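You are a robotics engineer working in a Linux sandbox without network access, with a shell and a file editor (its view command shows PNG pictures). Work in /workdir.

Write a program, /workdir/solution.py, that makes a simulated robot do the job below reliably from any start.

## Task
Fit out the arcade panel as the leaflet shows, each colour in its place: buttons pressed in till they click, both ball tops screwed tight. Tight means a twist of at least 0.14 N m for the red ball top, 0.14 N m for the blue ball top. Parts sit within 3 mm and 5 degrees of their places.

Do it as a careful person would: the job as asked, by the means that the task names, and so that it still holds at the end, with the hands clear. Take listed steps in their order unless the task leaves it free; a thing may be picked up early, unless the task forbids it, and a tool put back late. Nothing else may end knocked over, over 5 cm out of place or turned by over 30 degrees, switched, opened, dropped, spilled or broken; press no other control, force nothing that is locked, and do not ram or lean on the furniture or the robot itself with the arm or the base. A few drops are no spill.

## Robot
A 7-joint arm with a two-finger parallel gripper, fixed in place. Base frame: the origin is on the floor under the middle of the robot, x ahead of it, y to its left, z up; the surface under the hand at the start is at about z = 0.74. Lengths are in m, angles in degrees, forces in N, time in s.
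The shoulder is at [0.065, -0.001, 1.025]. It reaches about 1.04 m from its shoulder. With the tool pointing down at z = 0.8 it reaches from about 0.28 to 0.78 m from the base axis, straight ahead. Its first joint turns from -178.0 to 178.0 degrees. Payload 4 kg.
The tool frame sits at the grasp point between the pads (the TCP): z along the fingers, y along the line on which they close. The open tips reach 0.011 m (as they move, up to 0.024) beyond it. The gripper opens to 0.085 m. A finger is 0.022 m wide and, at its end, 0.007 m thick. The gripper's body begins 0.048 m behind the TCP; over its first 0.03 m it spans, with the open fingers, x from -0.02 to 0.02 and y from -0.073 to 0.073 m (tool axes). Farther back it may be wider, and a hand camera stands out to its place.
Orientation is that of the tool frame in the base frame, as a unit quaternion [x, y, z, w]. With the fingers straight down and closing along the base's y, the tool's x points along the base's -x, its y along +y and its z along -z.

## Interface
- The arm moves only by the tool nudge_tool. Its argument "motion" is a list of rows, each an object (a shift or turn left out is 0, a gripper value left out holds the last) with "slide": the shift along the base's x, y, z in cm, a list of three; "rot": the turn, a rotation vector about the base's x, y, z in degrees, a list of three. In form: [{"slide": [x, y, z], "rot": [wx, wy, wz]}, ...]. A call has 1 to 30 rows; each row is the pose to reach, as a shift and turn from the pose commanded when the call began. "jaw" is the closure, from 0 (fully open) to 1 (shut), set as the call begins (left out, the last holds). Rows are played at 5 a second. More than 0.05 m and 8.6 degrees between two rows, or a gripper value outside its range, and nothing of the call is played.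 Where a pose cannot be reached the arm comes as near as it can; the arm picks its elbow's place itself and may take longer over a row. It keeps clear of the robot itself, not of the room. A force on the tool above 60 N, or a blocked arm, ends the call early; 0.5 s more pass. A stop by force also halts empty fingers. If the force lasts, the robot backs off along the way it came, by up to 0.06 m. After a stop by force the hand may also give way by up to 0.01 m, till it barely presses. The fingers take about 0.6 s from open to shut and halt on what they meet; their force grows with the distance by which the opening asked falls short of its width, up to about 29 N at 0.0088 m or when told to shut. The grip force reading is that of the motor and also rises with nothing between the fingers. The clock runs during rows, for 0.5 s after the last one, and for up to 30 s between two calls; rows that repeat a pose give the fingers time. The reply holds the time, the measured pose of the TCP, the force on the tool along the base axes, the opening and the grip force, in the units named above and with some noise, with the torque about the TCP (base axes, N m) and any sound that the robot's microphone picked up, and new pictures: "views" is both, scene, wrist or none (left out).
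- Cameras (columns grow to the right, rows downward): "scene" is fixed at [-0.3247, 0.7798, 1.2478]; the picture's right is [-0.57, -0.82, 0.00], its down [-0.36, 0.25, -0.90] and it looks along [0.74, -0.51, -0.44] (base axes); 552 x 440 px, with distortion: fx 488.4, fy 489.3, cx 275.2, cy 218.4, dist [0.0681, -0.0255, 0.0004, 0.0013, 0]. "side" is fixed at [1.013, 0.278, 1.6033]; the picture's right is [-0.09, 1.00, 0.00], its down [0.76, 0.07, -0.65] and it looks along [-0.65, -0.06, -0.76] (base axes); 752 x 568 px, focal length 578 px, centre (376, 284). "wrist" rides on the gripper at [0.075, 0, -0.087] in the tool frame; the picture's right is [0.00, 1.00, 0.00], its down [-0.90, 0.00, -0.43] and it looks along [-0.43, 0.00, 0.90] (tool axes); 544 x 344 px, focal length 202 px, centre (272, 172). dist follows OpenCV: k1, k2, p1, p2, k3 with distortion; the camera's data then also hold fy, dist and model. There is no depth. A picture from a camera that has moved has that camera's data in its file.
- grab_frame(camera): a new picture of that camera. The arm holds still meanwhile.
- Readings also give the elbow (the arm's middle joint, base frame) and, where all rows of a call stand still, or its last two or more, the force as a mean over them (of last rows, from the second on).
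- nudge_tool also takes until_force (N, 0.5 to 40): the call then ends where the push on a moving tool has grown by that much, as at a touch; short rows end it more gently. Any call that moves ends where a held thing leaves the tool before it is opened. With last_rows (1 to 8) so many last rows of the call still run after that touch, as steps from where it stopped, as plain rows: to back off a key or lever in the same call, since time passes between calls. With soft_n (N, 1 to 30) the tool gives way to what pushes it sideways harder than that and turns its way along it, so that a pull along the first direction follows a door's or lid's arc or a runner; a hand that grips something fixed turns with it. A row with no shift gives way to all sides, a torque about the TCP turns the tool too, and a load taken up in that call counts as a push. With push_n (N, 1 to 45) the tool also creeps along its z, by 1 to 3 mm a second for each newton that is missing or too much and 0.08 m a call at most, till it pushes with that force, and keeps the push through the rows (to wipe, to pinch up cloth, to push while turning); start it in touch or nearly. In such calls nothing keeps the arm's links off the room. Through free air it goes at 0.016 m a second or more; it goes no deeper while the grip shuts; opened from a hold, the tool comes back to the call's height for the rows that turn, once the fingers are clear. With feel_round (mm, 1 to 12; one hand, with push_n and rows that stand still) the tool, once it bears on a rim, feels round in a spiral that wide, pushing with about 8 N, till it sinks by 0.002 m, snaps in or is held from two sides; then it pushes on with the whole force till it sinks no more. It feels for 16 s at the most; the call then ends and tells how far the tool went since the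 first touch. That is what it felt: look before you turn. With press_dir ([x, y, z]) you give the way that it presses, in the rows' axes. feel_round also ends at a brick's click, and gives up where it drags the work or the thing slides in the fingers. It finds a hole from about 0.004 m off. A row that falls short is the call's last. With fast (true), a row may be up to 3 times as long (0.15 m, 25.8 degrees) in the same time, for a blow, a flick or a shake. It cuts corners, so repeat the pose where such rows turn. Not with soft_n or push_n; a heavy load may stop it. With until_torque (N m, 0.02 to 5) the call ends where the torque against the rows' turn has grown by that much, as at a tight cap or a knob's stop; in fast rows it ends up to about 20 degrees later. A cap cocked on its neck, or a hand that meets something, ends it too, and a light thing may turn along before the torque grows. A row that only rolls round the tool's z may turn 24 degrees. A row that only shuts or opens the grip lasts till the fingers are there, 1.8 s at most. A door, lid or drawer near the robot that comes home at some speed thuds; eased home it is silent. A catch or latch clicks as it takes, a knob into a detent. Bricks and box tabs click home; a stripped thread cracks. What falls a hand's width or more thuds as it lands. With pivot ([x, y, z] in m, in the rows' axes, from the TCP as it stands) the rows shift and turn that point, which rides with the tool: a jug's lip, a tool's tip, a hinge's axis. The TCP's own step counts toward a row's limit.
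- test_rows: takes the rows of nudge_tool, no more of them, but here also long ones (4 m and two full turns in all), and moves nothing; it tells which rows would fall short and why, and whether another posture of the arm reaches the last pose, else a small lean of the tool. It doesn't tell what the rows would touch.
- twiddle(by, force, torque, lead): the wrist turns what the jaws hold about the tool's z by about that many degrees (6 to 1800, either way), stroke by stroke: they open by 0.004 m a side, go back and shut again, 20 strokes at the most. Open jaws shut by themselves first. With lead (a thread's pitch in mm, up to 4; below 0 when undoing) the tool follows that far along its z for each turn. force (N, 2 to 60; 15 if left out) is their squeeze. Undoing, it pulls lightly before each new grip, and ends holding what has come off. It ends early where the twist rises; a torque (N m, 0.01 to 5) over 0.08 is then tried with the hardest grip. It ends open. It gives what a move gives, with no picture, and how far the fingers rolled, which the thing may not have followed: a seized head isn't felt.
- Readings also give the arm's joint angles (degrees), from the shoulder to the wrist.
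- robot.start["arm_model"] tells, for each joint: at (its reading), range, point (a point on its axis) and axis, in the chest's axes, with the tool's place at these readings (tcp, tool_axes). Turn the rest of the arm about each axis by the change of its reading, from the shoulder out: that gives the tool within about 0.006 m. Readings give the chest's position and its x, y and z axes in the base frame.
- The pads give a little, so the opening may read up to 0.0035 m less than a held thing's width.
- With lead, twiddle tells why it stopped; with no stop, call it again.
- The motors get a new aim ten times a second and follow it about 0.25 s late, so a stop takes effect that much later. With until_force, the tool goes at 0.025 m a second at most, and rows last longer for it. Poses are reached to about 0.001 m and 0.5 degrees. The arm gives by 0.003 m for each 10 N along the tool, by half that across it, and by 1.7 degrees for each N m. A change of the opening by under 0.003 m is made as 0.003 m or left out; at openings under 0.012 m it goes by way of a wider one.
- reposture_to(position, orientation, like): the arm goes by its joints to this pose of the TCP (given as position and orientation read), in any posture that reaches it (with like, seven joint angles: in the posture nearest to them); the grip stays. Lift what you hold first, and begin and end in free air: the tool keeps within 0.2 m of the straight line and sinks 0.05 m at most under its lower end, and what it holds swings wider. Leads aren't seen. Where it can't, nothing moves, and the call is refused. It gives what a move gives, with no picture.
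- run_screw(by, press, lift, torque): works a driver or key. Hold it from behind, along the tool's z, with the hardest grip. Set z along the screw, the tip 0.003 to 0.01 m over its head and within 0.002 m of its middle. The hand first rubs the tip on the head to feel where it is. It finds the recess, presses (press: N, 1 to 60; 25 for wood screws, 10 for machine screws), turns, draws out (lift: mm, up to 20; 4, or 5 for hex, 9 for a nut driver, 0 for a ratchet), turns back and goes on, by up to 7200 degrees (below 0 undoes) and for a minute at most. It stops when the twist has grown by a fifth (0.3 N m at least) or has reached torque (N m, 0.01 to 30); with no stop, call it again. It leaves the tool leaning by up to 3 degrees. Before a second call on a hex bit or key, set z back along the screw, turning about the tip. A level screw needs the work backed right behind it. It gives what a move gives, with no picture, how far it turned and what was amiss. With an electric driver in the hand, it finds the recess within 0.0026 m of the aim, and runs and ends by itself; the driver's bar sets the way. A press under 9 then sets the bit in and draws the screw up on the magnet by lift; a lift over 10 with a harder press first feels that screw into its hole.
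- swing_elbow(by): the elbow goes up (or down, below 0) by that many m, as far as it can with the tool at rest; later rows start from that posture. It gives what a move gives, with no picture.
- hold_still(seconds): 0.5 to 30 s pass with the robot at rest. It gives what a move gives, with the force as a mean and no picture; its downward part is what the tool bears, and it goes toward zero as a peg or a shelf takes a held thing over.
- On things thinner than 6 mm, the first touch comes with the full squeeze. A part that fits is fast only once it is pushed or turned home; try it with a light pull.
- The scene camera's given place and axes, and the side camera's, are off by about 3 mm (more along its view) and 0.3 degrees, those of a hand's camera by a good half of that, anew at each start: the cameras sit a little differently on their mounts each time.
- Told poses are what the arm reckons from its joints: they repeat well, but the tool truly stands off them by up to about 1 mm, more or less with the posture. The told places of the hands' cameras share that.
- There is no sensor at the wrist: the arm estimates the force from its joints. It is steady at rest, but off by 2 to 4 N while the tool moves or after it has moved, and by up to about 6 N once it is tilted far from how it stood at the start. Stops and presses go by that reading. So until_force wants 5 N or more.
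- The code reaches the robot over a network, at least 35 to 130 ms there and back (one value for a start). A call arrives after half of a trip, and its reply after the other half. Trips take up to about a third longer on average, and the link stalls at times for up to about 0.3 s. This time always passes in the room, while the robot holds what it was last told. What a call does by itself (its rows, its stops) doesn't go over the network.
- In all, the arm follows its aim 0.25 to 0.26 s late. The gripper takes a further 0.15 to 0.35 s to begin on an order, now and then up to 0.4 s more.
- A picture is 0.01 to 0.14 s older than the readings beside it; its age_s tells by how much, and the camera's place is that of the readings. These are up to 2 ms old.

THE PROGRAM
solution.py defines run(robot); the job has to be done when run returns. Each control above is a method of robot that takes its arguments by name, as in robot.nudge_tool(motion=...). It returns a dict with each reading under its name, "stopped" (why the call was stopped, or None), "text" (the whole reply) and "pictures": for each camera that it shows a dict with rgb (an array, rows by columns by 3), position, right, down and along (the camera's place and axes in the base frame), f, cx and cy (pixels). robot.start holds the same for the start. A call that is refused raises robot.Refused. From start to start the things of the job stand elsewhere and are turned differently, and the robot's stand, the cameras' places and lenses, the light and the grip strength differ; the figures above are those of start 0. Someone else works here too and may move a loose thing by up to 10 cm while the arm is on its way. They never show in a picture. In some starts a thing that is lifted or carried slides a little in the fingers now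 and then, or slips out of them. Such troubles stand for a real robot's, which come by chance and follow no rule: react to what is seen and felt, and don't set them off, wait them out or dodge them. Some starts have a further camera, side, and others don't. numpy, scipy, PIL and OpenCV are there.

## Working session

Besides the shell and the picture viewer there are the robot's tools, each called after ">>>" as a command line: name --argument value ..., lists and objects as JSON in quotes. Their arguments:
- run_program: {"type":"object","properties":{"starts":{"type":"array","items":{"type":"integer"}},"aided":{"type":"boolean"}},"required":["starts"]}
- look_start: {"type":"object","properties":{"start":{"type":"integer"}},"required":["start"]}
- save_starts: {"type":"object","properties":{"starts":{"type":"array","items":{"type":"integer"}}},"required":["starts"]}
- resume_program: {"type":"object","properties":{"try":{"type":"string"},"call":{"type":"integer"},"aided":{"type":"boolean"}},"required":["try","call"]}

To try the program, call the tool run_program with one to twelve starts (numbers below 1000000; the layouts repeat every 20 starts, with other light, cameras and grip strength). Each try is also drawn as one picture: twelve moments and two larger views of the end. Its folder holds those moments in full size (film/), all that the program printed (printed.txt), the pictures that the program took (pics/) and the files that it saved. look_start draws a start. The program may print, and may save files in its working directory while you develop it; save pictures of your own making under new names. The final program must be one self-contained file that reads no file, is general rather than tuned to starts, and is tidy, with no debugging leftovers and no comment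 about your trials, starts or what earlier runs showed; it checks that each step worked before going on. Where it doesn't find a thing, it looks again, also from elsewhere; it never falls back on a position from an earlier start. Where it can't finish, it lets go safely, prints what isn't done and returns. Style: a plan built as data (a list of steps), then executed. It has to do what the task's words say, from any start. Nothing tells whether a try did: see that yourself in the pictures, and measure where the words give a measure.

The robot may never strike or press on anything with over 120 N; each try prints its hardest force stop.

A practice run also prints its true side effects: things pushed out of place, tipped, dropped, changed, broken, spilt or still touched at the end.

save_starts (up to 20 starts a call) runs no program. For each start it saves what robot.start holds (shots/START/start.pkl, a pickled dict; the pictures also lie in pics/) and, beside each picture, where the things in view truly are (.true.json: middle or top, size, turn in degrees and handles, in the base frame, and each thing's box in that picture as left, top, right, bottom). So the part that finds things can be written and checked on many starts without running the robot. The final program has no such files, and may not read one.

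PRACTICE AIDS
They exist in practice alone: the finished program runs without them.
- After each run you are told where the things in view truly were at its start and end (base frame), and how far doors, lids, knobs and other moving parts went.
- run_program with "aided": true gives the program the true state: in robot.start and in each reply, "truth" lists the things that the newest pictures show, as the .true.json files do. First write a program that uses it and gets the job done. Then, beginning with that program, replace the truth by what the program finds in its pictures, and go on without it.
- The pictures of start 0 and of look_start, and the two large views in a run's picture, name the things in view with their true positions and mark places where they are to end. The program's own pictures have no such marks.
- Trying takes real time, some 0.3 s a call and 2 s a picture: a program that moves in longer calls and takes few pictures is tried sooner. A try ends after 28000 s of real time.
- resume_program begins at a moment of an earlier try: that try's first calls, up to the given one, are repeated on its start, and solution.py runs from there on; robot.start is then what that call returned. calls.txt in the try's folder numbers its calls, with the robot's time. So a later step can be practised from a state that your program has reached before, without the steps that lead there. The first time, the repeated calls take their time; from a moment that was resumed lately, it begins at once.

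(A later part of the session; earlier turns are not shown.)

```bash
cd /workdir && sed -n 1,520p solution.py
```

```text
"""Fit out the arcade panel: 13 snap-in buttons, two shaft sleeves, two dust discs, two ball tops.

The panel is found in the pictures and serves as the target on which the wrist camera is calibrated.
The leaflet's steps are then built as a list and executed; each one is checked by sight, feel or sound.
Lengths are in metres and angles in degrees.
"""
from contextlib import suppress
from dataclasses import dataclass, replace
from functools import lru_cache

import cv2
import numpy as np
from scipy.ndimage import gaussian_filter1d
from scipy.optimize import least_squares
from scipy.spatial.transform import Rotation

MM = 0.001
UP = np.array([0.0, 0.0, 1.0])

# ---------------------------------------------------------------- the kit

# Places on the panel, from its middle: along it (player 1 to player 2) and towards its back.
HOLES = {f"player {player} {row} {column + 1}": np.array([u + shift, v + offset]) * MM
         for player, shift in ((1, 0), (2, 240))
         for row, offset in (("back", 0), ("front", -42))
         for column, (u, v) in enumerate(((-125, 3), (-83, 15), (-41, 9)))}
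HOLES["start"] = np.array([0, 63]) * MM
SHAFTS = {"player 1 stick": np.array([-195, -11]) * MM, "player 2 stick": np.array([45, -11]) * MM}
HOLE_RADIUS = 14.8 * MM
PANEL_OUTLINE = np.array([-239.8, 239.8, -94.0, 95.7]) * MM
RED_STRIPE = np.array([-221.0, -19.4, -81.9, -77.8]) * MM
BLUE_STRIPE = np.array([19.4, 221.0, -81.9, -77.8]) * MM
PANEL_OVER_TABLE = 0.087
PANEL_OVER_BOARD = 0.070
TABLE_HEIGHT = 0.74
SHAFT_HEIGHT = 36 * MM

# The arm: its shoulder, the most from there to its wrist, and from the wrist to the TCP.
SHOULDER, ARM_LENGTH, HAND_LENGTH = np.array([0.065, 0.0, 1.025]), 0.712, 0.305
FULL_OPENING = 0.085

# Outlines of the parts: convex pieces, each a list of (radius, height over the part's foot) in mm.
BALL_RADIUS, BALL_MIDDLE = 17.5, 15.5
SHAPES = {
    "button": [[(13.0, 0.0), (14.6, 2.0), (14.6, 18.0)], [(17.0, 18.0), (17.0, 22.3), (16.3, 23.0)],
               [(13.2, 23.0), (13.2, 26.5), (11.5, 28.0)]],
    "sleeve": [[(7.0, 0.0), (7.0, 29.0)]],
    "disc": [[(20.0, 0.0), (20.0, 2.0)]],
    "ball": [[(BALL_RADIUS * np.cos(a), BALL_MIDDLE + BALL_RADIUS * np.sin(a))
              for a in np.radians(np.arange(-62, 90, 7.5))]],
    "shaft": [[(4.5, 0.0), (4.5, 36.0)]],
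    "hole": [[(15.5, 0.0)]],
}
# The rims of the dark band round a button's cap, under the hand: radius, height, and the change of light outwards.
CREASES = {"button": ((16.35, 24.1, 1), (12.7, 26.6, -1))}
WAISTS = {"button": 20.5 * MM, "sleeve": 14.5 * MM, "disc": 1 * MM, "ball": BALL_MIDDLE * MM, "shaft": 18 * MM}
HEIGHTS = {kind: max(height for piece in pieces for _, height in piece) * MM for kind, pieces in SHAPES.items()}
# How high over the panel a part's foot is when it is home.
SEATS = {"button": -18 * MM, "sleeve": 0.0, "disc": 0.0, "ball": 30.5 * MM}
KINDS = {"red": ("button", "ball"), "blue": ("button", "ball"), "yellow": ("button",), "green": ("button",),
         "purple": ("button",), "orange": ("button",), "white": ("button",), "black": ("sleeve", "disc")}
# Range of hue and least saturation; where that is None, the colour has to be more vivid than the wood.
HUES = {"blue": (200, 250, 0.28), "green": (75, 160, 0.2), "purple": (250, 330, 0.25), "red": (-25, 14, 0.4),
        "yellow": (35, 70, None), "orange": (14, 35, None)}
# Colours that shadows and glare can mimic.
FAINT_COLOURS = ("black", "white")


@dataclass
class Grip:
    """How a part is taken: its width, the slack to come with, the opening to let go with, the TCP over its waist."""
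    width: float
    slack: float
    ajar: float
    depth: float


GRIPS = {"button": Grip(0.034, 0.016, 0.039, 14.5 * MM), "sleeve": Grip(0.0144, 0.020, 0.030, 21.5 * MM),
         "disc": Grip(0.040, 0.010, 0.050, 14 * MM), "ball": Grip(0.0347, 0.017, 0.050, 14.5 * MM)}
# The most that the hand is tilted to put a part in, and the tilt with which it stands a fallen one up.
MOST_TILT, RIGHTING_TILT = 20, -68
# A ball top's thread: its pitch, and the turns from its start to its end.
PITCH, THREAD_TURNS = 1 * MM, 5.5
# The twist in N m that a ball top has to resist: the 0.14 asked for, and a margin for the noise of the reading.
TIGHT_TWIST = 0.19
# Places on the panel with nothing on them.
BARE_SPOTS = ((0.0, -0.045), (0.04, -0.058), (-0.185, -0.058), (-0.19, 0.05), (0.065, 0.055))
# Poses for the first looks: along the panel, towards its back, height over it, and the turn of the hand.
STOCK_LOOKS = ((0.10, -0.01, 0.09, -90), (0.12, -0.03, 0.09, -30), (0.30, -0.08, 0.15, 0), (0.0, -0.16, 0.15, 0),
               (-0.09, -0.01, 0.09, 45), (-0.06, -0.01, 0.09, 90), (-0.30, -0.08, 0.15, 0))
SEARCH_LOOKS = [(u, v) for u in (-0.5, -0.25, 0.0, 0.25, 0.5) for v in (-0.17, 0.0, 0.14)]
# Where to try next when a part won't go on, in mm along and across the pads.
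NUDGES = ((0, 0), (0, 0), (1.5, 0), (-1.5, 0), (0, 1.5), (0, -1.5), (3.5, 0), (-3.5, 0))


def unit(vector):
    vector = np.asarray(vector, float)
    return vector / np.maximum(np.linalg.norm(vector, axis=-1, keepdims=True), 1e-12)


def heading(degrees):
    return np.array([np.cos(np.radians(degrees)), np.sin(np.radians(degrees)), 0.0])


def bearing(vector):
    return float(np.degrees(np.arctan2(vector[1], vector[0])))


def wrap(degrees):
    return (degrees + 180.0) % 360.0 - 180.0


def at_height(point, z):
    return np.array([point[0], point[1], z])


def flat_distance(a, b):
    return float(np.hypot(a[0] - b[0], a[1] - b[1]))


@dataclass
class Panel:
    """The middle of the panel's top face and the direction of its long side."""
    middle: np.ndarray
    yaw: float

    @property
    def top(self):
        return self.middle[2]

    @property
    def board(self):
        return self.top - PANEL_OVER_BOARD

    def world(self, uv, height=0.0):
        uv = np.asarray(uv, float)
        return self.middle + uv[..., :1] * heading(self.yaw) + uv[..., 1:2] * heading(self.yaw + 90) + height * UP

    def local(self, points):
        offset = np.asarray(points) - self.middle
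        return np.stack([offset @ heading(self.yaw), offset @ heading(self.yaw + 90), offset[..., 2]], -1)

    def corners(self, height=0.0):
        return self.world(box(PANEL_OUTLINE[:2], PANEL_OUTLINE[2:], (0,))[:, :2], height)

    def moved(self, change):
        return Panel(self.middle + np.asarray(change[:3]) * MM, self.yaw + change[3])

    def outside_by(self, points):
        """How far points lie beside the panel, seen from above (negative over it)."""
        beyond = np.abs(self.local(points)[..., :2]) - PANEL_OUTLINE[[1, 3]]
        return np.linalg.norm(np.maximum(beyond, 0), axis=-1) + np.minimum(beyond.max(-1), 0)


# ---------------------------------------------------------------- pictures

class View:
    """A picture with its camera. mount corrects the told camera pose (mm and degrees, camera axes)."""

    def __init__(self, picture, mount=np.zeros(6), free=None):
        self.picture, self.mount = picture, mount
        self.rgb = picture["rgb"]
        left, _, right = np.linalg.svd(np.array([picture["right"], picture["down"], picture["along"]], float))
        told = left @ right
        self.position = np.asarray(picture["position"], float) + told.T @ mount[:3] * MM
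        self.axes = Rotation.from_rotvec(mount[3:], degrees=True).as_matrix().T @ told
        self.focal = np.array([picture["f"], picture.get("fy") or picture["f"]])
        self.centre = np.array([picture["cx"], picture["cy"]]) - 0.5
        self.free = np.ones(self.rgb.shape[:2], np.uint8) if free is None else free

    def remounted(self, mount):
        return View(self.picture, mount, self.free)

    def project(self, points):
        seen = (np.asarray(points) - self.position) @ self.axes.T
        xy = np.clip(seen[..., :2] / np.maximum(seen[..., 2:], 1e-3), -30, 30)
        if self.picture.get("dist") is not None:
            square = np.minimum((xy ** 2).sum(-1, keepdims=True), 1.0)
            xy = xy * (1 + self.picture["dist"][0] * square + self.picture["dist"][1] * square ** 2)
        return xy * self.focal + self.centre

    def on_level(self, pixels, z):
        """Where the rays through pixels of the wrist camera meet the level z."""
        xy = (np.asarray(pixels, float) - self.centre) / self.focal
        rays = np.concatenate([xy, np.ones_like(xy[..., :1])], -1) @ self.axes
        return self.position + rays * ((z - self.position[2]) / np.minimum(rays[..., 2:], -1e-3))

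    def colours(self, pixels):
        pixels = np.asarray(pixels, np.float32)
        grid = pixels.reshape(len(pixels), -1, 2)
        found = cv2.remap(self.rgb.astype(np.float32), grid, None, cv2.INTER_CUBIC, borderMode=cv2.BORDER_REPLICATE)
        return found.reshape(pixels.shape[:-1] + (3,))

    def shows(self, pixels, border=3):
        """Which pixels lie in the picture and are not hidden."""
        height, width = self.free.shape
        x, y = np.round(np.moveaxis(np.asarray(pixels), -1, 0)).astype(int)
        inside = (x >= border) & (x < width - border) & (y >= border) & (y < height - border)
        return inside & (self.free[np.clip(y, 0, height - 1), np.clip(x, 0, width - 1)] > 0)

    def cover(self, point_sets, grow=0):
        """A mask of the convex bodies spanned by each set of points."""
        mask = np.zeros_like(self.free)
        for points in point_sets:
            pixels = np.round(self.project(np.reshape(points, (-1, 3)))).astype(np.int32)
            cv2.fillConvexPoly(mask, cv2.convexHull(pixels), 1)
        return cv2.dilate(mask, np.ones((2 * grow + 1,) * 2, np.uint8))

    def hide(self, point_sets, grow=2):
        self.free &= 1 - self.cover(point_sets, grow)

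    def without(self, point_sets, grow=2):
        """A copy of the view in which bodies are hidden."""
        return View(self.picture, self.mount, self.free & (1 - self.cover(point_sets, grow)))


def find_edges(view, pixels, normals, reach, weights=None):
    """The strongest edge within reach along each normal: its place and its strength.

    weights (one colour direction for each pixel) tell how the colour changes outwards; else any change counts,
    and in a wide search a change of hue most of all, since it tells a part's outline from the shading within.
    """
    steps = np.arange(-reach - 2, reach + 2.01, 0.25)
    lines = pixels[:, None] + steps[None, :, None] * normals[:, None]
    tangents = normals[:, None, ::-1] * [1, -1]
    profile = sum(view.colours(lines + side * tangents) for side in (-0.8, 0, 0.8)) / 3
    light = profile ** 2 / (2 * np.maximum(profile.mean((1, 2), keepdims=True), 10))
    slope = 4 * gaussian_filter1d(light, 2.4, axis=1, order=1)
    strength = np.linalg.norm(slope, axis=2) / 3 ** 0.5 if weights is None else (slope * weights[:, None]).sum(2)
    if weights is None and reach > 2:
        chroma = profile - profile.mean(2, keepdims=True)
        hue = chroma / (np.linalg.norm(chroma, axis=2, keepdims=True) + 8)
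        strength += 600 * np.linalg.norm(gaussian_filter1d(hue, 2.4, axis=1, order=1), axis=2)
    best = 8 + (strength * (1 - 0.3 * (steps / reach) ** 2))[:, 8:-8].argmax(1)
    before, peak, after = (strength[np.arange(len(best)), best + k] for k in (-1, 0, 1))
    shift = steps[best] + 0.125 * np.clip((before - after) / np.minimum(before - 2 * peak + after, -1e-6), -2, 2)
    return pixels + shift[:, None] * normals, np.where((peak >= before) & (peak >= after), peak, 0.0)


def rings(kind, foot, axis=UP, count=48):
    """Points on the rims of a part, as one array for each convex piece."""
    first = unit(np.cross(axis, [1, 0, 0] if abs(axis[0]) < 0.8 else [0, 1, 0]))
    angles = np.linspace(0, 2 * np.pi, count, endpoint=False)[:, None]
    circle = np.cos(angles) * first + np.sin(angles) * np.cross(axis, first)
    return [np.concatenate([foot + (radius * circle + height * axis) * MM for radius, height in piece])
            for piece in SHAPES[kind]]


def silhouette(view, kind, foot, axis=UP, spacing=2.0):
    """Points of a part that lie on its outline in a view, with the outward normals there."""
    pieces = rings(kind, foot, axis)
    flat = [view.project(piece).astype(np.float32) for piece in pieces]
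    hulls = [cv2.convexHull(pixels, returnPoints=False).ravel() for pixels in flat]
    points, normals = [], []
    for index, (piece, pixels, hull) in enumerate(zip(pieces, flat, hulls)):
        loop = np.append(hull, hull[0])
        sides = np.diff(pixels[loop], axis=0)
        run = np.concatenate([[0], np.cumsum(np.linalg.norm(sides, axis=1))])
        marks = np.linspace(0, run[-1], int(np.clip(run[-1] / spacing, 16, 120)), endpoint=False)
        on_piece = np.stack([np.interp(marks, run, piece[loop, k]) for k in range(3)], 1)
        outward = unit(sides[np.clip(np.searchsorted(run, marks, "right") - 1, 0, len(sides) - 1)][:, ::-1] * [1, -1])
        beyond = view.project(on_piece) + 0.7 * outward
        keep = np.ones(len(marks), bool)
        for other in set(range(len(pieces))) - {index}:
            corners = flat[other][hulls[other]]
            along = np.roll(corners, -1, 0) - corners
            offset = beyond[:, None] - corners
            keep &= ~(along[:, 0] * offset[..., 1] - along[:, 1] * offset[..., 0] >= 0).all(1)
        points.append(on_piece[keep])
        normals.append(outward[keep])
    return np.concatenate(points), np.concatenate(normals)


def creases(view, kind, foot, axis):
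    """Points on the near side of a part's inner rims, their outward normals, and the colour change across them."""
    near = unit(np.cross(np.cross(axis, view.position - foot), axis))
    angles = np.radians(np.linspace(-75, 75, 25))[:, None]
    outward = np.cos(angles) * near + np.sin(angles) * np.cross(axis, near)
    for radius, height, change in CREASES.get(kind, ()):
        points = foot + (radius * outward + height * axis) * MM
        along = unit(np.gradient(view.project(points), axis=0))
        yield points, along[:, ::-1] * [-1, 1], np.full((len(points), 3), change / 3)


def fit_outline(views, kind, foot, axis=UP, slides=np.eye(3)[:2], turns=(), reaches=(5, 3, 2), in_hand=False):
    """Shift a part along slides, and turn it about turns, till its outline lies on edges of the views.

    If it is in the hand in the last view, its creases count there too.
    Returns its foot, its axis and, for each view, the share of its outline that has an edge on it (-1 if hidden).
    """
    slides, turns = np.reshape(slides, (-1, 3)), np.reshape(turns, (-1, 3))
    for reach in reaches:
        pivot = foot + axis * WAISTS[kind]
        lines = [(index, *silhouette(view, kind, foot, axis), None) for index, view in enumerate(views)]
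        lines += [(len(views) - 1, *line) for line in creases(views[-1], kind, foot, axis) if in_hand]
        found = []
        for index, points, normals, weights in lines:
            view = views[index]
            pixels = view.project(points)
            seen = view.shows(pixels) & view.shows(pixels + 2 * normals)
            if seen.mean() > 0.3:
                edges, strength = find_edges(view, pixels, normals,
                                             reach if weights is None else min(reach, 3), weights)
                moves = [MM * slide for slide in slides] + [np.cross(turn, points - pivot) * 0.05 for turn in turns]
                shifts = [10 * (view.project(points + 0.1 * move) - pixels) for move in moves] + [edges - pixels]
                found.append(np.stack([(shift * normals).sum(1) for shift in shifts]
                                      + [strength > 2.5, np.full(len(points), index)], 1)[seen])
        if not found:
            return foot, axis, -np.ones(len(views))
        found = np.concatenate(found)
        rows, (gaps, strong, source) = found[:, :-3], found[:, -3:].T
        change = np.zeros(rows.shape[1])
        for scale in (reach, reach / 2, 0.6, 0.4, 0.4):
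            weight = strong / (1 + ((gaps - rows @ change) / scale) ** 2)
            change = np.linalg.solve(rows.T @ (rows * weight[:, None]) + 0.02 * np.eye(len(change)),
                                     rows.T @ (gaps * weight))
        turn = Rotation.from_rotvec(change[len(slides):] @ turns * 0.05)
        foot = pivot + turn.apply(foot - pivot) + change[:len(slides)] @ slides * MM
        axis = turn.apply(axis)
    hits = strong * np.exp(-((gaps - rows @ change) / 0.7) ** 2)
    return foot, axis, np.array([hits[source == index].mean() if index in source else -1
                                 for index in range(len(views))])


def tip_reach(opening):
    """How far the fingertips stand beyond the TCP."""
    return (24 - 13 * (opening / FULL_OPENING) ** 2.6) * MM


def box(x, y, z):
    return np.array([(a, b, c) for a in x for b in y for c in z], float)


def finger_bodies(opening):
    """The corners of both fingers' pads and knuckles, in the tool's axes."""
    tip, inner = tip_reach(opening), opening / 2
    pad = np.concatenate([box((-0.011, 0.011), (inner, inner + 0.008), (tip, tip - 0.038)),
                          box((-0.008, 0.008), (inner + 0.014,), (tip - 0.006, tip - 0.038))])
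    knuckle = np.concatenate([box((-0.012, 0.012), (inner, inner + 0.014), (tip - 0.033,)),
                              box((-0.018, 0.018), (inner, inner + 0.032), (tip - 0.047, tip - 0.06))])
    return [body * [1, side, 1] for body in (pad, knuckle) for side in (1, -1)]


def wrist_view(picture, position, rotation, opening, mount):
    """A view from the wrist camera, with the gripper masked out."""
    view = View(picture, mount)
    view.hide([position + rotation.apply(body) for body in finger_bodies(opening)], grow=0)
    view.free[int(view.project(position + rotation.apply([0.0, 0, -0.024]))[1]):] = 0
    return view


# ---------------------------------------------------------------- finding the panel

def panel_pattern(yaw, cell):
    """How the panel looks from above, in three layers: grey amid wood, the two stripes, the holes."""
    ticks = np.arange(-round(0.29 / cell), round(0.29 / cell) + 1) * cell
    model = Panel(np.zeros(3), yaw)
    points = np.stack([*np.meshgrid(ticks, ticks), np.zeros((len(ticks),) * 2)], -1)
    uv, beside = model.local(points)[..., :2], model.outside_by(points)

    def mean_over(region):
        return region / region.sum()

    def stripe(box):
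        along = (uv[..., 0] > box[0]) & (uv[..., 0] < box[1])
        return mean_over(along * np.exp(-0.5 * ((uv[..., 1] - box[2:].mean()) / cell) ** 2))

    to_hole = np.linalg.norm(uv[:, :, None] - np.array(list(HOLES.values())), axis=-1).min(-1)
    return np.stack([mean_over((beside > 0) & (beside < 0.025)) - mean_over(beside < 0),
                     stripe(RED_STRIPE) - stripe(BLUE_STRIPE),
                     mean_over(abs(to_hole - 0.02) < 0.004) - mean_over(to_hole < 0.013)], -1).astype(np.float32)


def panel_layers(view, grid):
    """The three layers of panel_pattern as a view shows them on a level grid; nil where it shows nothing."""
    pixels = view.project(grid)
    rgb = cv2.GaussianBlur(np.maximum(view.colours(pixels), 1), (0, 0), 0.6)
    warmth = (rgb[..., 0] - rgb[..., 2]) / (rgb.sum(-1) + 20)
    light = np.log(rgb.sum(-1) + 20)
    layers = np.stack([np.clip((warmth - 0.1) * 7, -0.5, 0.5),
                       np.clip((warmth - cv2.medianBlur(warmth, 5)) * 8, -0.8, 0.8),
                       np.clip((light - cv2.GaussianBlur(light, (0, 0), 4)) * 3, -0.8, 0.4)], -1)
    return layers * view.shows(pixels)[..., None]


def guess_panel(views, around, span, levels, cell=4 * MM):
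    """The pose, within span of a point and on one of the levels, in which the views look most like the panel."""
    ticks = np.arange(-span - 0.3, span + 0.3, cell)
    x, y = np.meshgrid(around[0] + ticks, around[1] + ticks)
    maps = [sum(panel_layers(view, np.stack([x, y, np.full_like(x, z)], -1)) for view in views) for z in levels]

    def best_of(yaws):
        found = []
        for yaw in yaws:
            pattern = panel_pattern(yaw, cell)
            for z, layers in zip(levels, maps):
                _, score, _, corner = cv2.minMaxLoc(cv2.matchTemplate(layers.astype(np.float32), pattern, cv2.TM_CCORR))
                column, row = np.array(corner) + len(pattern) // 2
                found.append((score, Panel(np.array([x[row, column], y[row, column], z]), yaw)))
        return max(found, key=lambda entry: entry[0])[1]

    return best_of(best_of(np.arange(-180, 180, 4.0)).yaw + np.arange(-3, 3.1, 0.75))


def panel_edges():
    """Edges on the panel's top: places, outward normals, the colour change across them, and the side to see
    them from (a wall lies next to the rim of a hole or of the panel, and blurs it from the other side)."""
    edges = []
    for centre in HOLES.values():
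        for angle in range(0, 360, 15):
            normal = heading(angle)[:2]
            edges.append((centre + HOLE_RADIUS * normal, normal, (0.33, 0.33, 0.33), -1))
    for (left, right, front, back), change, side, counts in (
            (RED_STRIPE, (-1, 0, 0), 0, (25, 2)), (BLUE_STRIPE, (0, 0, -1), 0, (25, 2)),
            (PANEL_OUTLINE, (1, 0, -1), 1, (50, 20))):
        for share in (np.arange(counts[0]) + 0.5) / counts[0]:
            edges += [((left + share * (right - left), v), (0, sign), change, side)
                      for v, sign in ((front, -1), (back, 1))]
        for share in (np.arange(counts[1]) + 0.5) / counts[1]:
            edges += [((u, front + share * (back - front)), (sign, 0), change, side)
                      for u, sign in ((left, -1), (right, 1))]
    return [np.array(column, float) for column in zip(*edges)]


def match_panel_edges(view, panel, reach):
    """The panel's edges as found in a view: places on the panel, pixels, normals, and how many were due."""
    places, outward, changes, sides = panel_edges()
    points = panel.world(places)
    pixels = view.project(points)
    along = unit(view.project(panel.world(places + 0.1 * MM * outward[:, ::-1] * [1, -1])) - pixels)
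    normals = along[:, ::-1] * [1, -1]
    normals *= np.sign(((view.project(panel.world(places + 0.1 * MM * outward)) - pixels) * normals).sum(1))[:, None]
    facing = ((points - view.position) * (panel.world(places + outward) - points)).sum(1)
    due = view.shows(pixels, border=6) & (facing * sides >= 0)
    if not due.any():
        return places[due], pixels[due], normals[due], 0
    found, strength = find_edges(view, pixels[due], normals[due], reach, changes[due])
    clear = strength > 3
    return places[due][clear], found[clear], normals[due][clear], int(due.sum())


def fit_panel(views, panel, freedom, mount_freedom=(0,) * 6, reaches=(8, 4, 2, 2)):
    """Move the panel (x, y, z in mm, yaw) and the camera's mount till the panel's edges match in all views.

    The freedoms tell by how much each figure may be off. Returns the panel, the mount and the share that matches.
    """
    freedom = np.concatenate([freedom, mount_freedom])
    change, share = np.zeros(10), 0.0

    def posed(figures):
        shift = figures * freedom
        return panel.moved(shift[:4]), [view.remounted(view.mount + shift[4:]) for view in views]

    for reach in reaches:
        moved, cameras = posed(change)
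        matches = [match_panel_edges(view, moved, reach) for view in cameras]

        def gaps(figures):
            trial, trial_cameras = posed(figures)
            return np.concatenate([((view.project(trial.world(places)) - pixels) * normals).sum(1)
                                   for view, (places, pixels, normals, _) in zip(trial_cameras, matches)])

        change = least_squares(lambda figures: np.append(gaps(figures), 0.7 * figures), change,
                               loss="soft_l1", f_scale=0.15 * reach, max_nfev=20).x
        share = float((np.abs(gaps(change)) < 0.8).sum() / max(sum(match[3] for match in matches), 40))
    moved, cameras = posed(change)
    return moved, cameras[0].mount, share


# ---------------------------------------------------------------- finding the parts

@dataclass(eq=False)
class Part:
    """A part by the middle of its foot and the axis from there to its head.

    It is sure once it has been seen from several sides; till then, sight is the direction in which it was seen.
    """
    kind: str
    colour: str
    foot: np.ndarray
    axis: np.ndarray
    match: float = 0.0
    sure: bool = False
    sight: tuple = (0.0, 0.0, -1.0)

    @property
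    def waist(self):
        """The middle of its widest part, where the fingers take it."""
        return self.foot + self.axis * WAISTS[self.kind]

    @property
    def middle(self):
        return self.foot + self.axis * HEIGHTS[self.kind] / 2

    @property
    def upright(self):
        return self.axis[2] > np.cos(np.radians(12))

    def bodies(self):
        return rings(self.kind, self.foot, self.axis, count=24)

    def lowest(self):
        return min(body[:, 2].min() for body in self.bodies())

    def highest(self):
        return max(body[:, 2].max() for body in self.bodies())


def stances(kind):
    """The axes that a part can have at rest."""
    if kind == "button":
        return [UP, -UP] + [unit(heading(turn) + rise * UP) for rise in (0.15, 1) for turn in range(0, 360, 20)]
    if kind == "sleeve":
        return [UP] + [heading(turn) for turn in range(0, 180, 15)]
    if kind == "disc":
        return [UP] + [unit(UP + 0.17 * heading(turn)) for turn in range(0, 360, 60)]
    return [UP]


def white_balance(view, panel):
```

```bash
cd /workdir && sed -n 520,1000p solution.py
```

```text
def white_balance(view, panel):
    """The gains that make the panel's top grey."""
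    uv = box(np.linspace(-0.2, 0.2, 60), np.linspace(-0.072, -0.06, 4), (0,))[:, :2]
    grey = np.median(view.colours(view.project(panel.world(uv))), axis=0)
    return grey.mean() / grey


def colour_masks(view, panel, gains):
    """A mask for each colour of the kit, and masks of the panel's top, of the wood, and of all beside the panel."""
    balanced = cv2.GaussianBlur((view.rgb * gains / 255).astype(np.float32), (0, 0), 0.7)
    hue, saturation, value = cv2.split(cv2.cvtColor(balanced, cv2.COLOR_RGB2HSV))
    hue = (hue + 30) % 360 - 30
    top = (cv2.erode(view.cover([panel.corners()]), disk(3)) & view.free) > 0
    beside = view.cover([[panel.corners(), panel.corners(-PANEL_OVER_BOARD)]], grow=1) < view.free
    wood = beside & (abs(hue - 33) < 8) & (abs(saturation - 0.45) < 0.2) & (value > 0.15)

    def light_of(surface):
        usual = np.median(value[surface]) if surface.any() else 0.4
        sums = [cv2.blur(np.float32(layer), (61, 61))
                for layer in (surface * value.clip(0.6 * usual, 1.4 * usual), surface)]
        return (sums[0] + 0.01 * usual) / (sums[1] + 0.01)

    light = value / np.where(top, light_of(top), light_of(wood))
    vivid = saturation > (np.median(saturation[wood]) if wood.sum() > 3000 else 0.46) + 0.13
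    masks = {colour: (hue >= low) & (hue < high) & (saturation > least if least else vivid & (light > 0.6))
             for colour, (low, high, least) in HUES.items()}
    masks["white"] = (saturation < 0.27) & (light > np.where(top, 1.5, 0.8))
    masks["black"] = np.where(top, light < 0.8, (light < 0.55) | (saturation < 0.33))
    return {colour: np.uint8(mask & (top | beside) & (light > 0.2) ** (colour != "black"))
            for colour, mask in masks.items()}, top, wood, beside


def disk(size):
    return cv2.getStructuringElement(cv2.MORPH_ELLIPSE, (int(size) // 2 * 2 + 1,) * 2)


def find_spots(view, panel, gains):
    """The patches of a part's colour and size in a view, each as a rough Part."""
    masks, top, wood, beside = colour_masks(view, panel, gains)
    holes = view.cover([rings("hole", panel.world(place))[0] for place in HOLES.values()], grow=1)
    masks = {colour: mask & (1 - holes) if colour == "black" else mask for colour, mask in masks.items()}
    scale = view.focal[0] / (view.position[2] - panel.board)
    taken, spots = np.zeros_like(view.free), []
    for colour, mask in masks.items():
        closed = cv2.morphologyEx(mask & (1 - taken), cv2.MORPH_CLOSE, disk(3))
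        for contour in cv2.findContours(closed, cv2.RETR_CCOMP, cv2.CHAIN_APPROX_NONE)[0]:
            if cv2.contourArea(contour) < (0.035 * scale) ** 2:
                cv2.drawContours(closed, [contour], -1, 1, -1)
        solid = cv2.morphologyEx(closed, cv2.MORPH_OPEN, disk(max(3, 0.008 * scale)))
        for contour in cv2.findContours(solid, cv2.RETR_EXTERNAL, cv2.CHAIN_APPROX_NONE)[0]:
            blob = cv2.fillConvexPoly(np.zeros_like(solid), cv2.convexHull(contour), 1)
            pixels = np.argwhere(blob)[:, ::-1]
            level = panel.top if top[blob > 0].mean() > 0.5 else panel.board
            outline = view.on_level(contour[:, 0], level + 18 * MM)
            width, length = sorted(cv2.minAreaRect(np.float32(outline[:, :2] / MM))[1])
            around = cv2.dilate(blob, disk(0.024 * scale)) > cv2.dilate(blob, disk(0.008 * scale))
            on_ground = (around & (top | wood)).sum() > 0.6 * (around & (top | beside)).sum()
            if on_ground and (7 if colour == "black" else 17) < width < 55 and 10 < length < 80:
                kind = "button" if colour != "black" else "disc" if width > 26 else "sleeve"
                waist = view.on_level(pixels.mean(0), level + 18 * MM)
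                spots.append(Part(kind, colour, waist - WAISTS[kind] * UP, UP,
                                  sight=tuple(unit(waist - view.position))))
                taken |= cv2.dilate(blob, disk(0.014 * scale))
    return spots


def best_fits(views, guesses):
    """Fit each of the guessed parts to the views; the best match comes first."""
    fits = []
    for guess in guesses:
        turns = [UP, unit(np.cross(UP, guess.axis))] if abs(guess.axis[2]) < 1 else []
        foot, axis, shares = fit_outline(views, guess.kind, guess.foot, guess.axis, np.eye(3), turns, (5, 3, 2, 2))
        fits.append(Part(guess.kind, guess.colour, foot, axis, shares.clip(0).sum() / max((shares >= 0).sum(), 1)))
    return sorted(fits, key=lambda part: -part.match)


def standing_guesses(spot):
    """Each kind of a spot's colour, standing at that spot."""
    return [Part(kind, spot.colour, spot.waist - WAISTS[kind] * UP, UP) for kind in KINDS[spot.colour]]


def guesses_for(spots, level):
    """What spots of one part, seen from different sides, may be: each kind of their colour in each stance.

    The guesses are set where the lines of sight meet, and also where those lines bring them onto the level.
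    """
    def posed(middle, axes):
        return [Part(kind, spots[0].colour, middle - axis * HEIGHTS[kind] / 2, axis)
                for kind in KINDS[spots[0].colour] for axis in axes(kind)]

    def grounded(guesses, sight):
        return [replace(guess, foot=guess.foot + np.divide(sight, sight[2]) * (level - guess.lowest()))
                for guess in guesses]

    across = [np.eye(3) * 1.001 - np.outer(spot.sight, spot.sight) for spot in spots]
    meeting = np.linalg.solve(sum(across), sum(weight @ spot.waist for weight, spot in zip(across, spots)))
    guesses = posed(meeting, stances)
    guesses += grounded(guesses, np.mean([spot.sight for spot in spots], axis=0))
    return guesses + [guess for spot in spots for guess in grounded(posed(spot.waist, lambda kind: [UP]), spot.sight)]


def fit_in_hand(view, part, rotation):
    """Where a held part is now: it may have slid along the pads, and swung round the line between them."""
    across, line, down = rotation.apply(np.eye(3))
    fits = []
    for slide in (0, 4, 8, -4):
        for swing in (0,) if part.kind == "ball" else (0, -12, 12):
            axis = Rotation.from_rotvec(swing * line, degrees=True).apply(part.axis)
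            foot = part.waist + slide * MM * down - axis * WAISTS[part.kind]
            foot, axis, shares = fit_outline([view], part.kind, foot, axis, [across, line, down],
                                             [] if part.kind == "ball" else [line], (3, 2, 2), in_hand=True)
            fits.append(replace(part, foot=foot, axis=axis, match=shares[0]))
    return max(fits, key=lambda fit: fit.match)


# ---------------------------------------------------------------- the hand

class Setback(Exception):
    """A step went wrong and has to be begun again."""


class Impasse(Exception):
    """The job cannot go on."""


def pointing(yaw, tilt=0.0):
    """The tool pointing down with its camera looking towards yaw; tilt swings the fingers that way."""
    return Rotation.from_euler("ZY", [yaw, -tilt], degrees=True) * Rotation.from_quat([0, 1, 0, 0])


def easy_yaw(position):
    """The yaw at which the last joint is in the middle of its range."""
    return bearing(position) - 180


def overreach(position, rotation):
    """By how much a pose of the tool lies beyond the arm's reach."""
    return np.linalg.norm(position - HAND_LENGTH * rotation.apply(UP) - SHOULDER) - ARM_LENGTH


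def within_reach(position):
    """The nearest place at that height to which the tool gets, pointing down."""
    outward = at_height(position - SHOULDER, 0.0)
    farthest = np.sqrt(ARM_LENGTH ** 2 - (position[2] + HAND_LENGTH - SHOULDER[2]) ** 2)
    return at_height(SHOULDER + unit(outward) * np.clip(np.linalg.norm(outward), 0.2, farthest), position[2])


@lru_cache
def hand_points(opening):
    """Points all over the hand and its camera, in the tool's axes."""
    fingers = [(body[:, None] * share + body * (1 - share)).reshape(-1, 3)
               for body in finger_bodies(opening) for share in (0.25, 0.5)]
    palm = box(np.linspace(-0.02, 0.02, 5), np.linspace(-0.073, 0.073, 15), (-0.048, -0.078))
    wrist = np.array([0.045 * heading(turn) - depth * UP
                      for turn in range(0, 360, 15) for depth in (0.07, 0.11, 0.16, 0.22)])
    camera = box(np.linspace(0.04, 0.1, 7), np.linspace(-0.045, 0.045, 9), (-0.07, -0.11))
    return np.unique(np.round(np.concatenate(fingers + [palm, wrist, camera]), 4), axis=0)


class Hand:
    """Moves the tool and keeps track of the pose that was commanded."""

    def __init__(self, robot):
        self.robot = robot
        self.mount = np.zeros(6)
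        self.sounds = []
        self.take_over(robot.start)
        self.asked_opening = self.opening

    @property
    def measured(self):
        return np.array(self.reading["position"], float), Rotation.from_quat(self.reading["orientation"])

    @property
    def height(self):
        return self.reading["position"][2]

    @property
    def opening(self):
        return self.reading["opening"]

    @property
    def holding(self):
        return self.opening > self.asked_opening + 0.9 * MM

    @property
    def stride(self):
        """The length of a row in free air: short while something is held lightly."""
        return 0.012 if self.holding and self.opening < self.asked_opening + 6 * MM else 0.045

    @property
    def contorted(self):
        """Whether the elbow has swung so far out that the wrist lacks its usual range."""
        return abs(self.reading["joint angles"][2]) > 35

    @property
    def rotation(self):
        return pointing(self.yaw, self.tilt)

    def measured_yaw(self):
        """The yaw, counted on without a jump over the whole range of the last joint."""
        position, rotation = self.measured
        near = easy_yaw(position) + self.reading["joint angles"][6]
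        return near + wrap(bearing(rotation.apply([0, 1, 0])) - 90 - near)

    def note(self, reading):
        self.reading = reading
        if reading.get("heard"):
            self.sounds.append(str(reading["heard"]))

    def take_over(self, reading):
        """Go on from the pose that a reading gives."""
        self.note(reading)
        self.position, rotation = self.measured
        self.yaw = self.measured_yaw()
        fingers = rotation.apply(UP)
        self.tilt = float(np.degrees(np.arctan2(fingers @ heading(self.yaw), -fingers[2])))
        self.commanded = rotation

    def move(self, position=None, yaw=None, tilt=None, step=None, rest=0, opening=None, **options):
        """Go straight to a pose. Returns whether the tool got there without a stop."""
        start = np.array([*self.position, self.yaw, self.tilt])
        goal = np.array([*(self.position if position is None else position),
                         self.yaw if yaw is None else yaw, self.tilt if tilt is None else tilt])
        distance, turn = np.linalg.norm((goal - start)[:3]), abs(goal - start)[3:].sum()
        count = int(np.ceil(max(distance / (step or self.stride), turn / 8, 1)))
        poses = list(np.linspace(start, goal, count + 1)[1:]) + [goal] * rest
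        if opening is not None:
            self.asked_opening = opening
            options["jaw"] = float(np.clip(1 - opening / FULL_OPENING, 0, 1))
        while poses:
            size = 21 if turn > 160 else 30
            if not self.play(poses[:size], options):
                return False
            poses = poses[size:]
        return True

    def play(self, poses, options):
        rows = [{"slide": ((pose[:3] - self.position) * 100).tolist(),
                 "rot": (pointing(*pose[3:]) * self.commanded.inv()).as_rotvec(degrees=True).tolist()}
                for pose in poses]
        reading = self.robot.nudge_tool(motion=rows, **options)
        self.note(reading)
        reached, way = self.measured[0], unit(poses[-1][:3] - self.position)
        if reading["stopped"] and "as was asked" in reading["stopped"]:
            self.position = self.position + way * ((reached - self.position) @ way)
            return False
        if reading["stopped"] or any(key.startswith("out of reach") for key in reading):
            self.take_over(reading)
            return False
        self.position, (self.yaw, self.tilt) = poses[-1][:3], poses[-1][3:]
        self.commanded = self.rotation
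        at_rest = len(poses) > 1 and np.array_equal(poses[-1], poses[-2])
        if at_rest and np.linalg.norm(reached - self.position) > 1.5 * MM:
            self.position = reached
        return True

    def go(self, *pose, **options):
        """A move through free air, which has to get there."""
        if not self.move(*pose, **options):
            raise self.setback()

    def setback(self):
        return Setback(f"a move ended early ({(self.reading['stopped'] or 'out of reach').split(';')[0]})")

    def feel_to(self, z, force=6, step=5 * MM):
        """Go up or down to a height, or till something bears against the tool. Returns whether nothing did."""
        if self.move(at_height(self.position, z), step=step, until_force=force):
            return True
        if "as was asked" not in (self.reading["stopped"] or ""):
            raise self.setback()
        return False

    def feel_round(self):
        """Bear lightly on a rim and circle, till the held part sinks."""
        self.take_over(self.robot.nudge_tool(motion=[{}] * 10, push_n=6, feel_round=3))

    def roll(self, yaw):
        """Turn about the tool's own axis."""
        angles = np.linspace(0, self.yaw - yaw, int(abs(self.yaw - yaw) / 14) + 2)[1:]
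        self.note(self.robot.nudge_tool(motion=[{"rot": self.commanded.apply(angle * UP).tolist()}
                                                for angle in angles]))
        if self.reading["stopped"]:
            self.take_over(self.reading)
        else:
            self.commanded = self.commanded * Rotation.from_rotvec(angles[-1] * UP, degrees=True)
            self.yaw = yaw

    def set_opening(self, opening):
        self.move(opening=opening, rest=1)

    def reposture(self, position, yaw):
        """Go to a pose high over the table, with the elbow up and the wrist joints near their middles."""
        like = [bearing(position), 25.0, 0.0, 75.0, 0.0, 80.0, float(yaw - easy_yaw(position))]
        try:
            self.take_over(self.robot.reposture_to(position=position.tolist(), like=like,
                                                   orientation=pointing(yaw).as_quat().tolist()))
        except self.robot.Refused:
            self.move(at_height(self.position, max(position[2], self.position[2])))
        self.move(position, yaw, 0.0, rest=1)

    def view(self):
        picture = self.robot.grab_frame(camera="wrist")["pictures"]["wrist"]
        return wrist_view(picture, *self.measured, self.opening, self.mount)


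# ---------------------------------------------------------------- the bench

class Bench:
    """What is known of the panel and the parts, and the looks that keep it up to date."""

    def __init__(self, robot):
        self.robot = robot
        self.hand = Hand(robot)
        self.panel = None
        self.gains = np.ones(3)
        self.loose = []
        self.dismissed = []
        self.done = []

    @property
    def home_yaw(self):
        """The yaw square to the panel with the camera on the side away from the robot."""
        easy = easy_yaw(self.panel.middle)
        return easy + wrap(2 * (self.panel.yaw - 90 - easy)) / 2

    @property
    def overview(self):
        """The TCP's place for a view of the whole panel."""
        return self.panel.middle + 0.05 * heading(self.home_yaw) + 0.24 * UP

    @property
    def travel_height(self):
        return max(part.highest() for part in self.fixtures() + self.solid()) + 55 * MM

    def seated(self, step):
        """A step's part as it stands when it is home."""
        return Part(step.kind, step.colour, self.panel.world(step.place, SEATS[step.kind]), UP)

    def fixtures(self):
        """The shafts and the parts that are fitted."""
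        shafts = [Part("shaft", "grey", self.panel.world(place), UP) for place in SHAFTS.values()]
        return shafts + [self.seated(step) for step in self.done]

    def solid(self):
        """The loose parts that are more than a doubtful patch."""
        return [part for part in self.loose if part.sure or part.match > 0.3]

    def level_under(self, point):
        return self.panel.top if self.panel.outside_by(point) < 0 else self.panel.board

    def masked(self, view):
        """A view without the fixtures, as far as they stand over the panel."""
        return view.without([body for part in self.fixtures() for body in part.bodies()
                             if body[:, 2].max() > self.panel.top + MM])

    def look(self):
        return self.masked(self.hand.view())

    def travel(self, position, yaw, tilt=0.0, **options):
        """Go up clear of everything on the bench, then over to a pose."""
        hand = self.hand
        if hand.position[2] < self.travel_height - 2 * MM:
            hand.go(at_height(hand.position, self.travel_height))
        if hand.contorted and abs(tilt) <= MOST_TILT:
            hand.move(self.overview, tilt=0.0)
            hand.reposture(self.overview, self.home_yaw)
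            hand.go(within_reach(at_height(position, self.overview[2])), yaw)
        hand.go(position, yaw, tilt, rest=1, **options)

    def lookout(self, point, height, yaw, slant=0.15):
        """The TCP's place, at a height, from which the camera sees a point at a slant."""
        return within_reach(at_height(point + (0.075 - slant * (height + 0.087 - point[2])) * heading(yaw), height))

    def look_at(self, point, height, yaw, **options):
        self.travel(self.lookout(point, height, yaw), yaw, **options)
        return self.look()

    # ---- the panel

    def find_panel(self):
        """Find the panel roughly in the pictures at hand, and make sure of it from above."""
        hand, level = self.hand, TABLE_HEIGHT + PANEL_OVER_TABLE
        pictures = self.robot.start["pictures"]
        fixed = [View(picture) for camera, picture in pictures.items() if camera != "wrist"]
        views = [hand.view()]
        for direction in (None, 0, 50, -50, 100, -100):
            if direction is not None:
                hand.reposture(at_height(0.45 * heading(direction), level + 0.35), direction - 180)
                fixed, views = [], views + [hand.view()]
            self.panel = guess_panel(fixed + views, (0.1, 0.0), 0.8, [level])
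            if not 0.25 < np.hypot(*self.panel.middle[:2]) < 0.8:
                continue
            hand.reposture(self.overview, self.home_yaw)
            views.append(hand.view())
            guess = guess_panel(views[-1:], self.panel.middle, 0.1, level + np.arange(-0.03, 0.031, 0.015))
            self.panel, _, share = fit_panel(views[-1:], guess, (10, 10, 15, 2))
            if share > 0.5:
                return views[-1]
        raise Impasse("the panel was not found")

    def touch_panel(self):
        """The height of the panel's top, felt with the shut fingertips."""
        hand, reach = self.hand, tip_reach(0.0)
        self.travel(at_height(self.panel.world(BARE_SPOTS[0]), self.travel_height), self.home_yaw, opening=0.0)
        hand.go(at_height(hand.position, self.panel.top + reach + 12 * MM))
        for _ in range(3):
            hand.feel_to(self.panel.top + reach - 12 * MM, force=5, step=1.5 * MM)
            top = hand.height - reach
            hand.go(hand.position + 8 * MM * UP)
            if abs(top - self.panel.top) < 6 * MM:
                return top
        raise Setback("the panel's top was not felt where it was seen")

    def calibrate(self):
        """Find the panel and calibrate the wrist camera on it. Returns the views that were taken for that."""
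        views = [self.find_panel()]
        self.gains = white_balance(views[0], self.panel)
        lift, home = (self.touch_panel() - self.panel.top) / MM, self.home_yaw
        side = np.sign(heading(self.panel.yaw) @ heading(home + 90))
        for u, v, height, turn in STOCK_LOOKS:
            self.travel(self.panel.world((side * u, v), height), home + turn, opening=0.05)
            views.append(self.look())
        views = [view.remounted(np.array([0, 0.43, -0.9, 0, 0, 0]) * lift) for view in views]
        panel, mount, share = fit_panel(views, self.panel.moved((0, 0, lift, 0)), (5, 5, 0, 1),
                                        (2, 2, 2, 0.3, 0.3, 0.3))
        if share < 0.45:
            raise Setback("the camera could not be calibrated on the panel")
        self.panel, self.hand.mount = panel, mount
        return [view.remounted(mount) for view in views]

    def take_stock(self):
        """Find the panel and the parts around it."""
        for _ in range(3):
            try:
                views = self.calibrate()
            except Setback as setback:
                print(f"{setback}; looking again")
                self.hand.move(at_height(self.hand.position, self.panel.top + 0.24))
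                continue
            for view in views:
                self.note_parts(view, views)
            return
        raise Impasse("the panel could not be measured")

    def follow_panel(self, view):
        """The panel's place as a view from nearby has it, and whether that view agrees with what is known."""
        panel, _, share = fit_panel([view], self.panel, (0.5, 0.5, 0, 0.03), reaches=(4, 2))
        return (panel if share > 0.4 else self.panel), share > 0.55

    def find_panel_again(self):
        """Look from high up whether the panel has been moved."""
        self.travel(self.overview, self.home_yaw)
        view = self.hand.view()
        guesses = [self.panel, guess_panel([view], self.panel.middle, 0.13, [self.panel.top])]
        panel, _, share = max((fit_panel([view], guess, (10, 10, 0, 2)) for guess in guesses), key=lambda fit: fit[2])
        if share > 0.3 and np.abs(panel.corners() - self.panel.corners()).max() > 2 * MM:
            self.panel = panel

    # ---- the loose parts

    def beside_panel(self, view, part):
        """The view without the panel where that can hide the part."""
        return view.without([self.panel.corners()], grow=1) if part.waist[2] < self.panel.top else view

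    def spots(self, view):
        """The spots that a view shows from steeply enough above."""
        return [spot for spot in find_spots(view, self.panel, self.gains) if unit(view.position - spot.waist)[2] > 0.6]

    def note_parts(self, view, views=(), sought=None):
        """Add the parts that a view shows and that aren't known yet; any spot of the sought colour counts."""
        for spot in self.spots(view):
            if any(known.colour == spot.colour and flat_distance(known.middle, spot.middle) < 0.02
                   for known in self.loose + self.dismissed):
                continue
            best, *others = best_fits([self.beside_panel(other, spot) for other in views or [view]],
                                      standing_guesses(spot))
            if views and best.match > 0.45 and np.linalg.norm(best.waist - spot.waist) < 0.025:
                self.loose.append(replace(best, sure=all(best.match > other.match + 0.08 for other in others)))
            elif best.match > (0.4 if spot.colour in FAINT_COLOURS else 0.15) or spot.colour == sought:
                self.loose.append(replace(spot, match=best.match))
```

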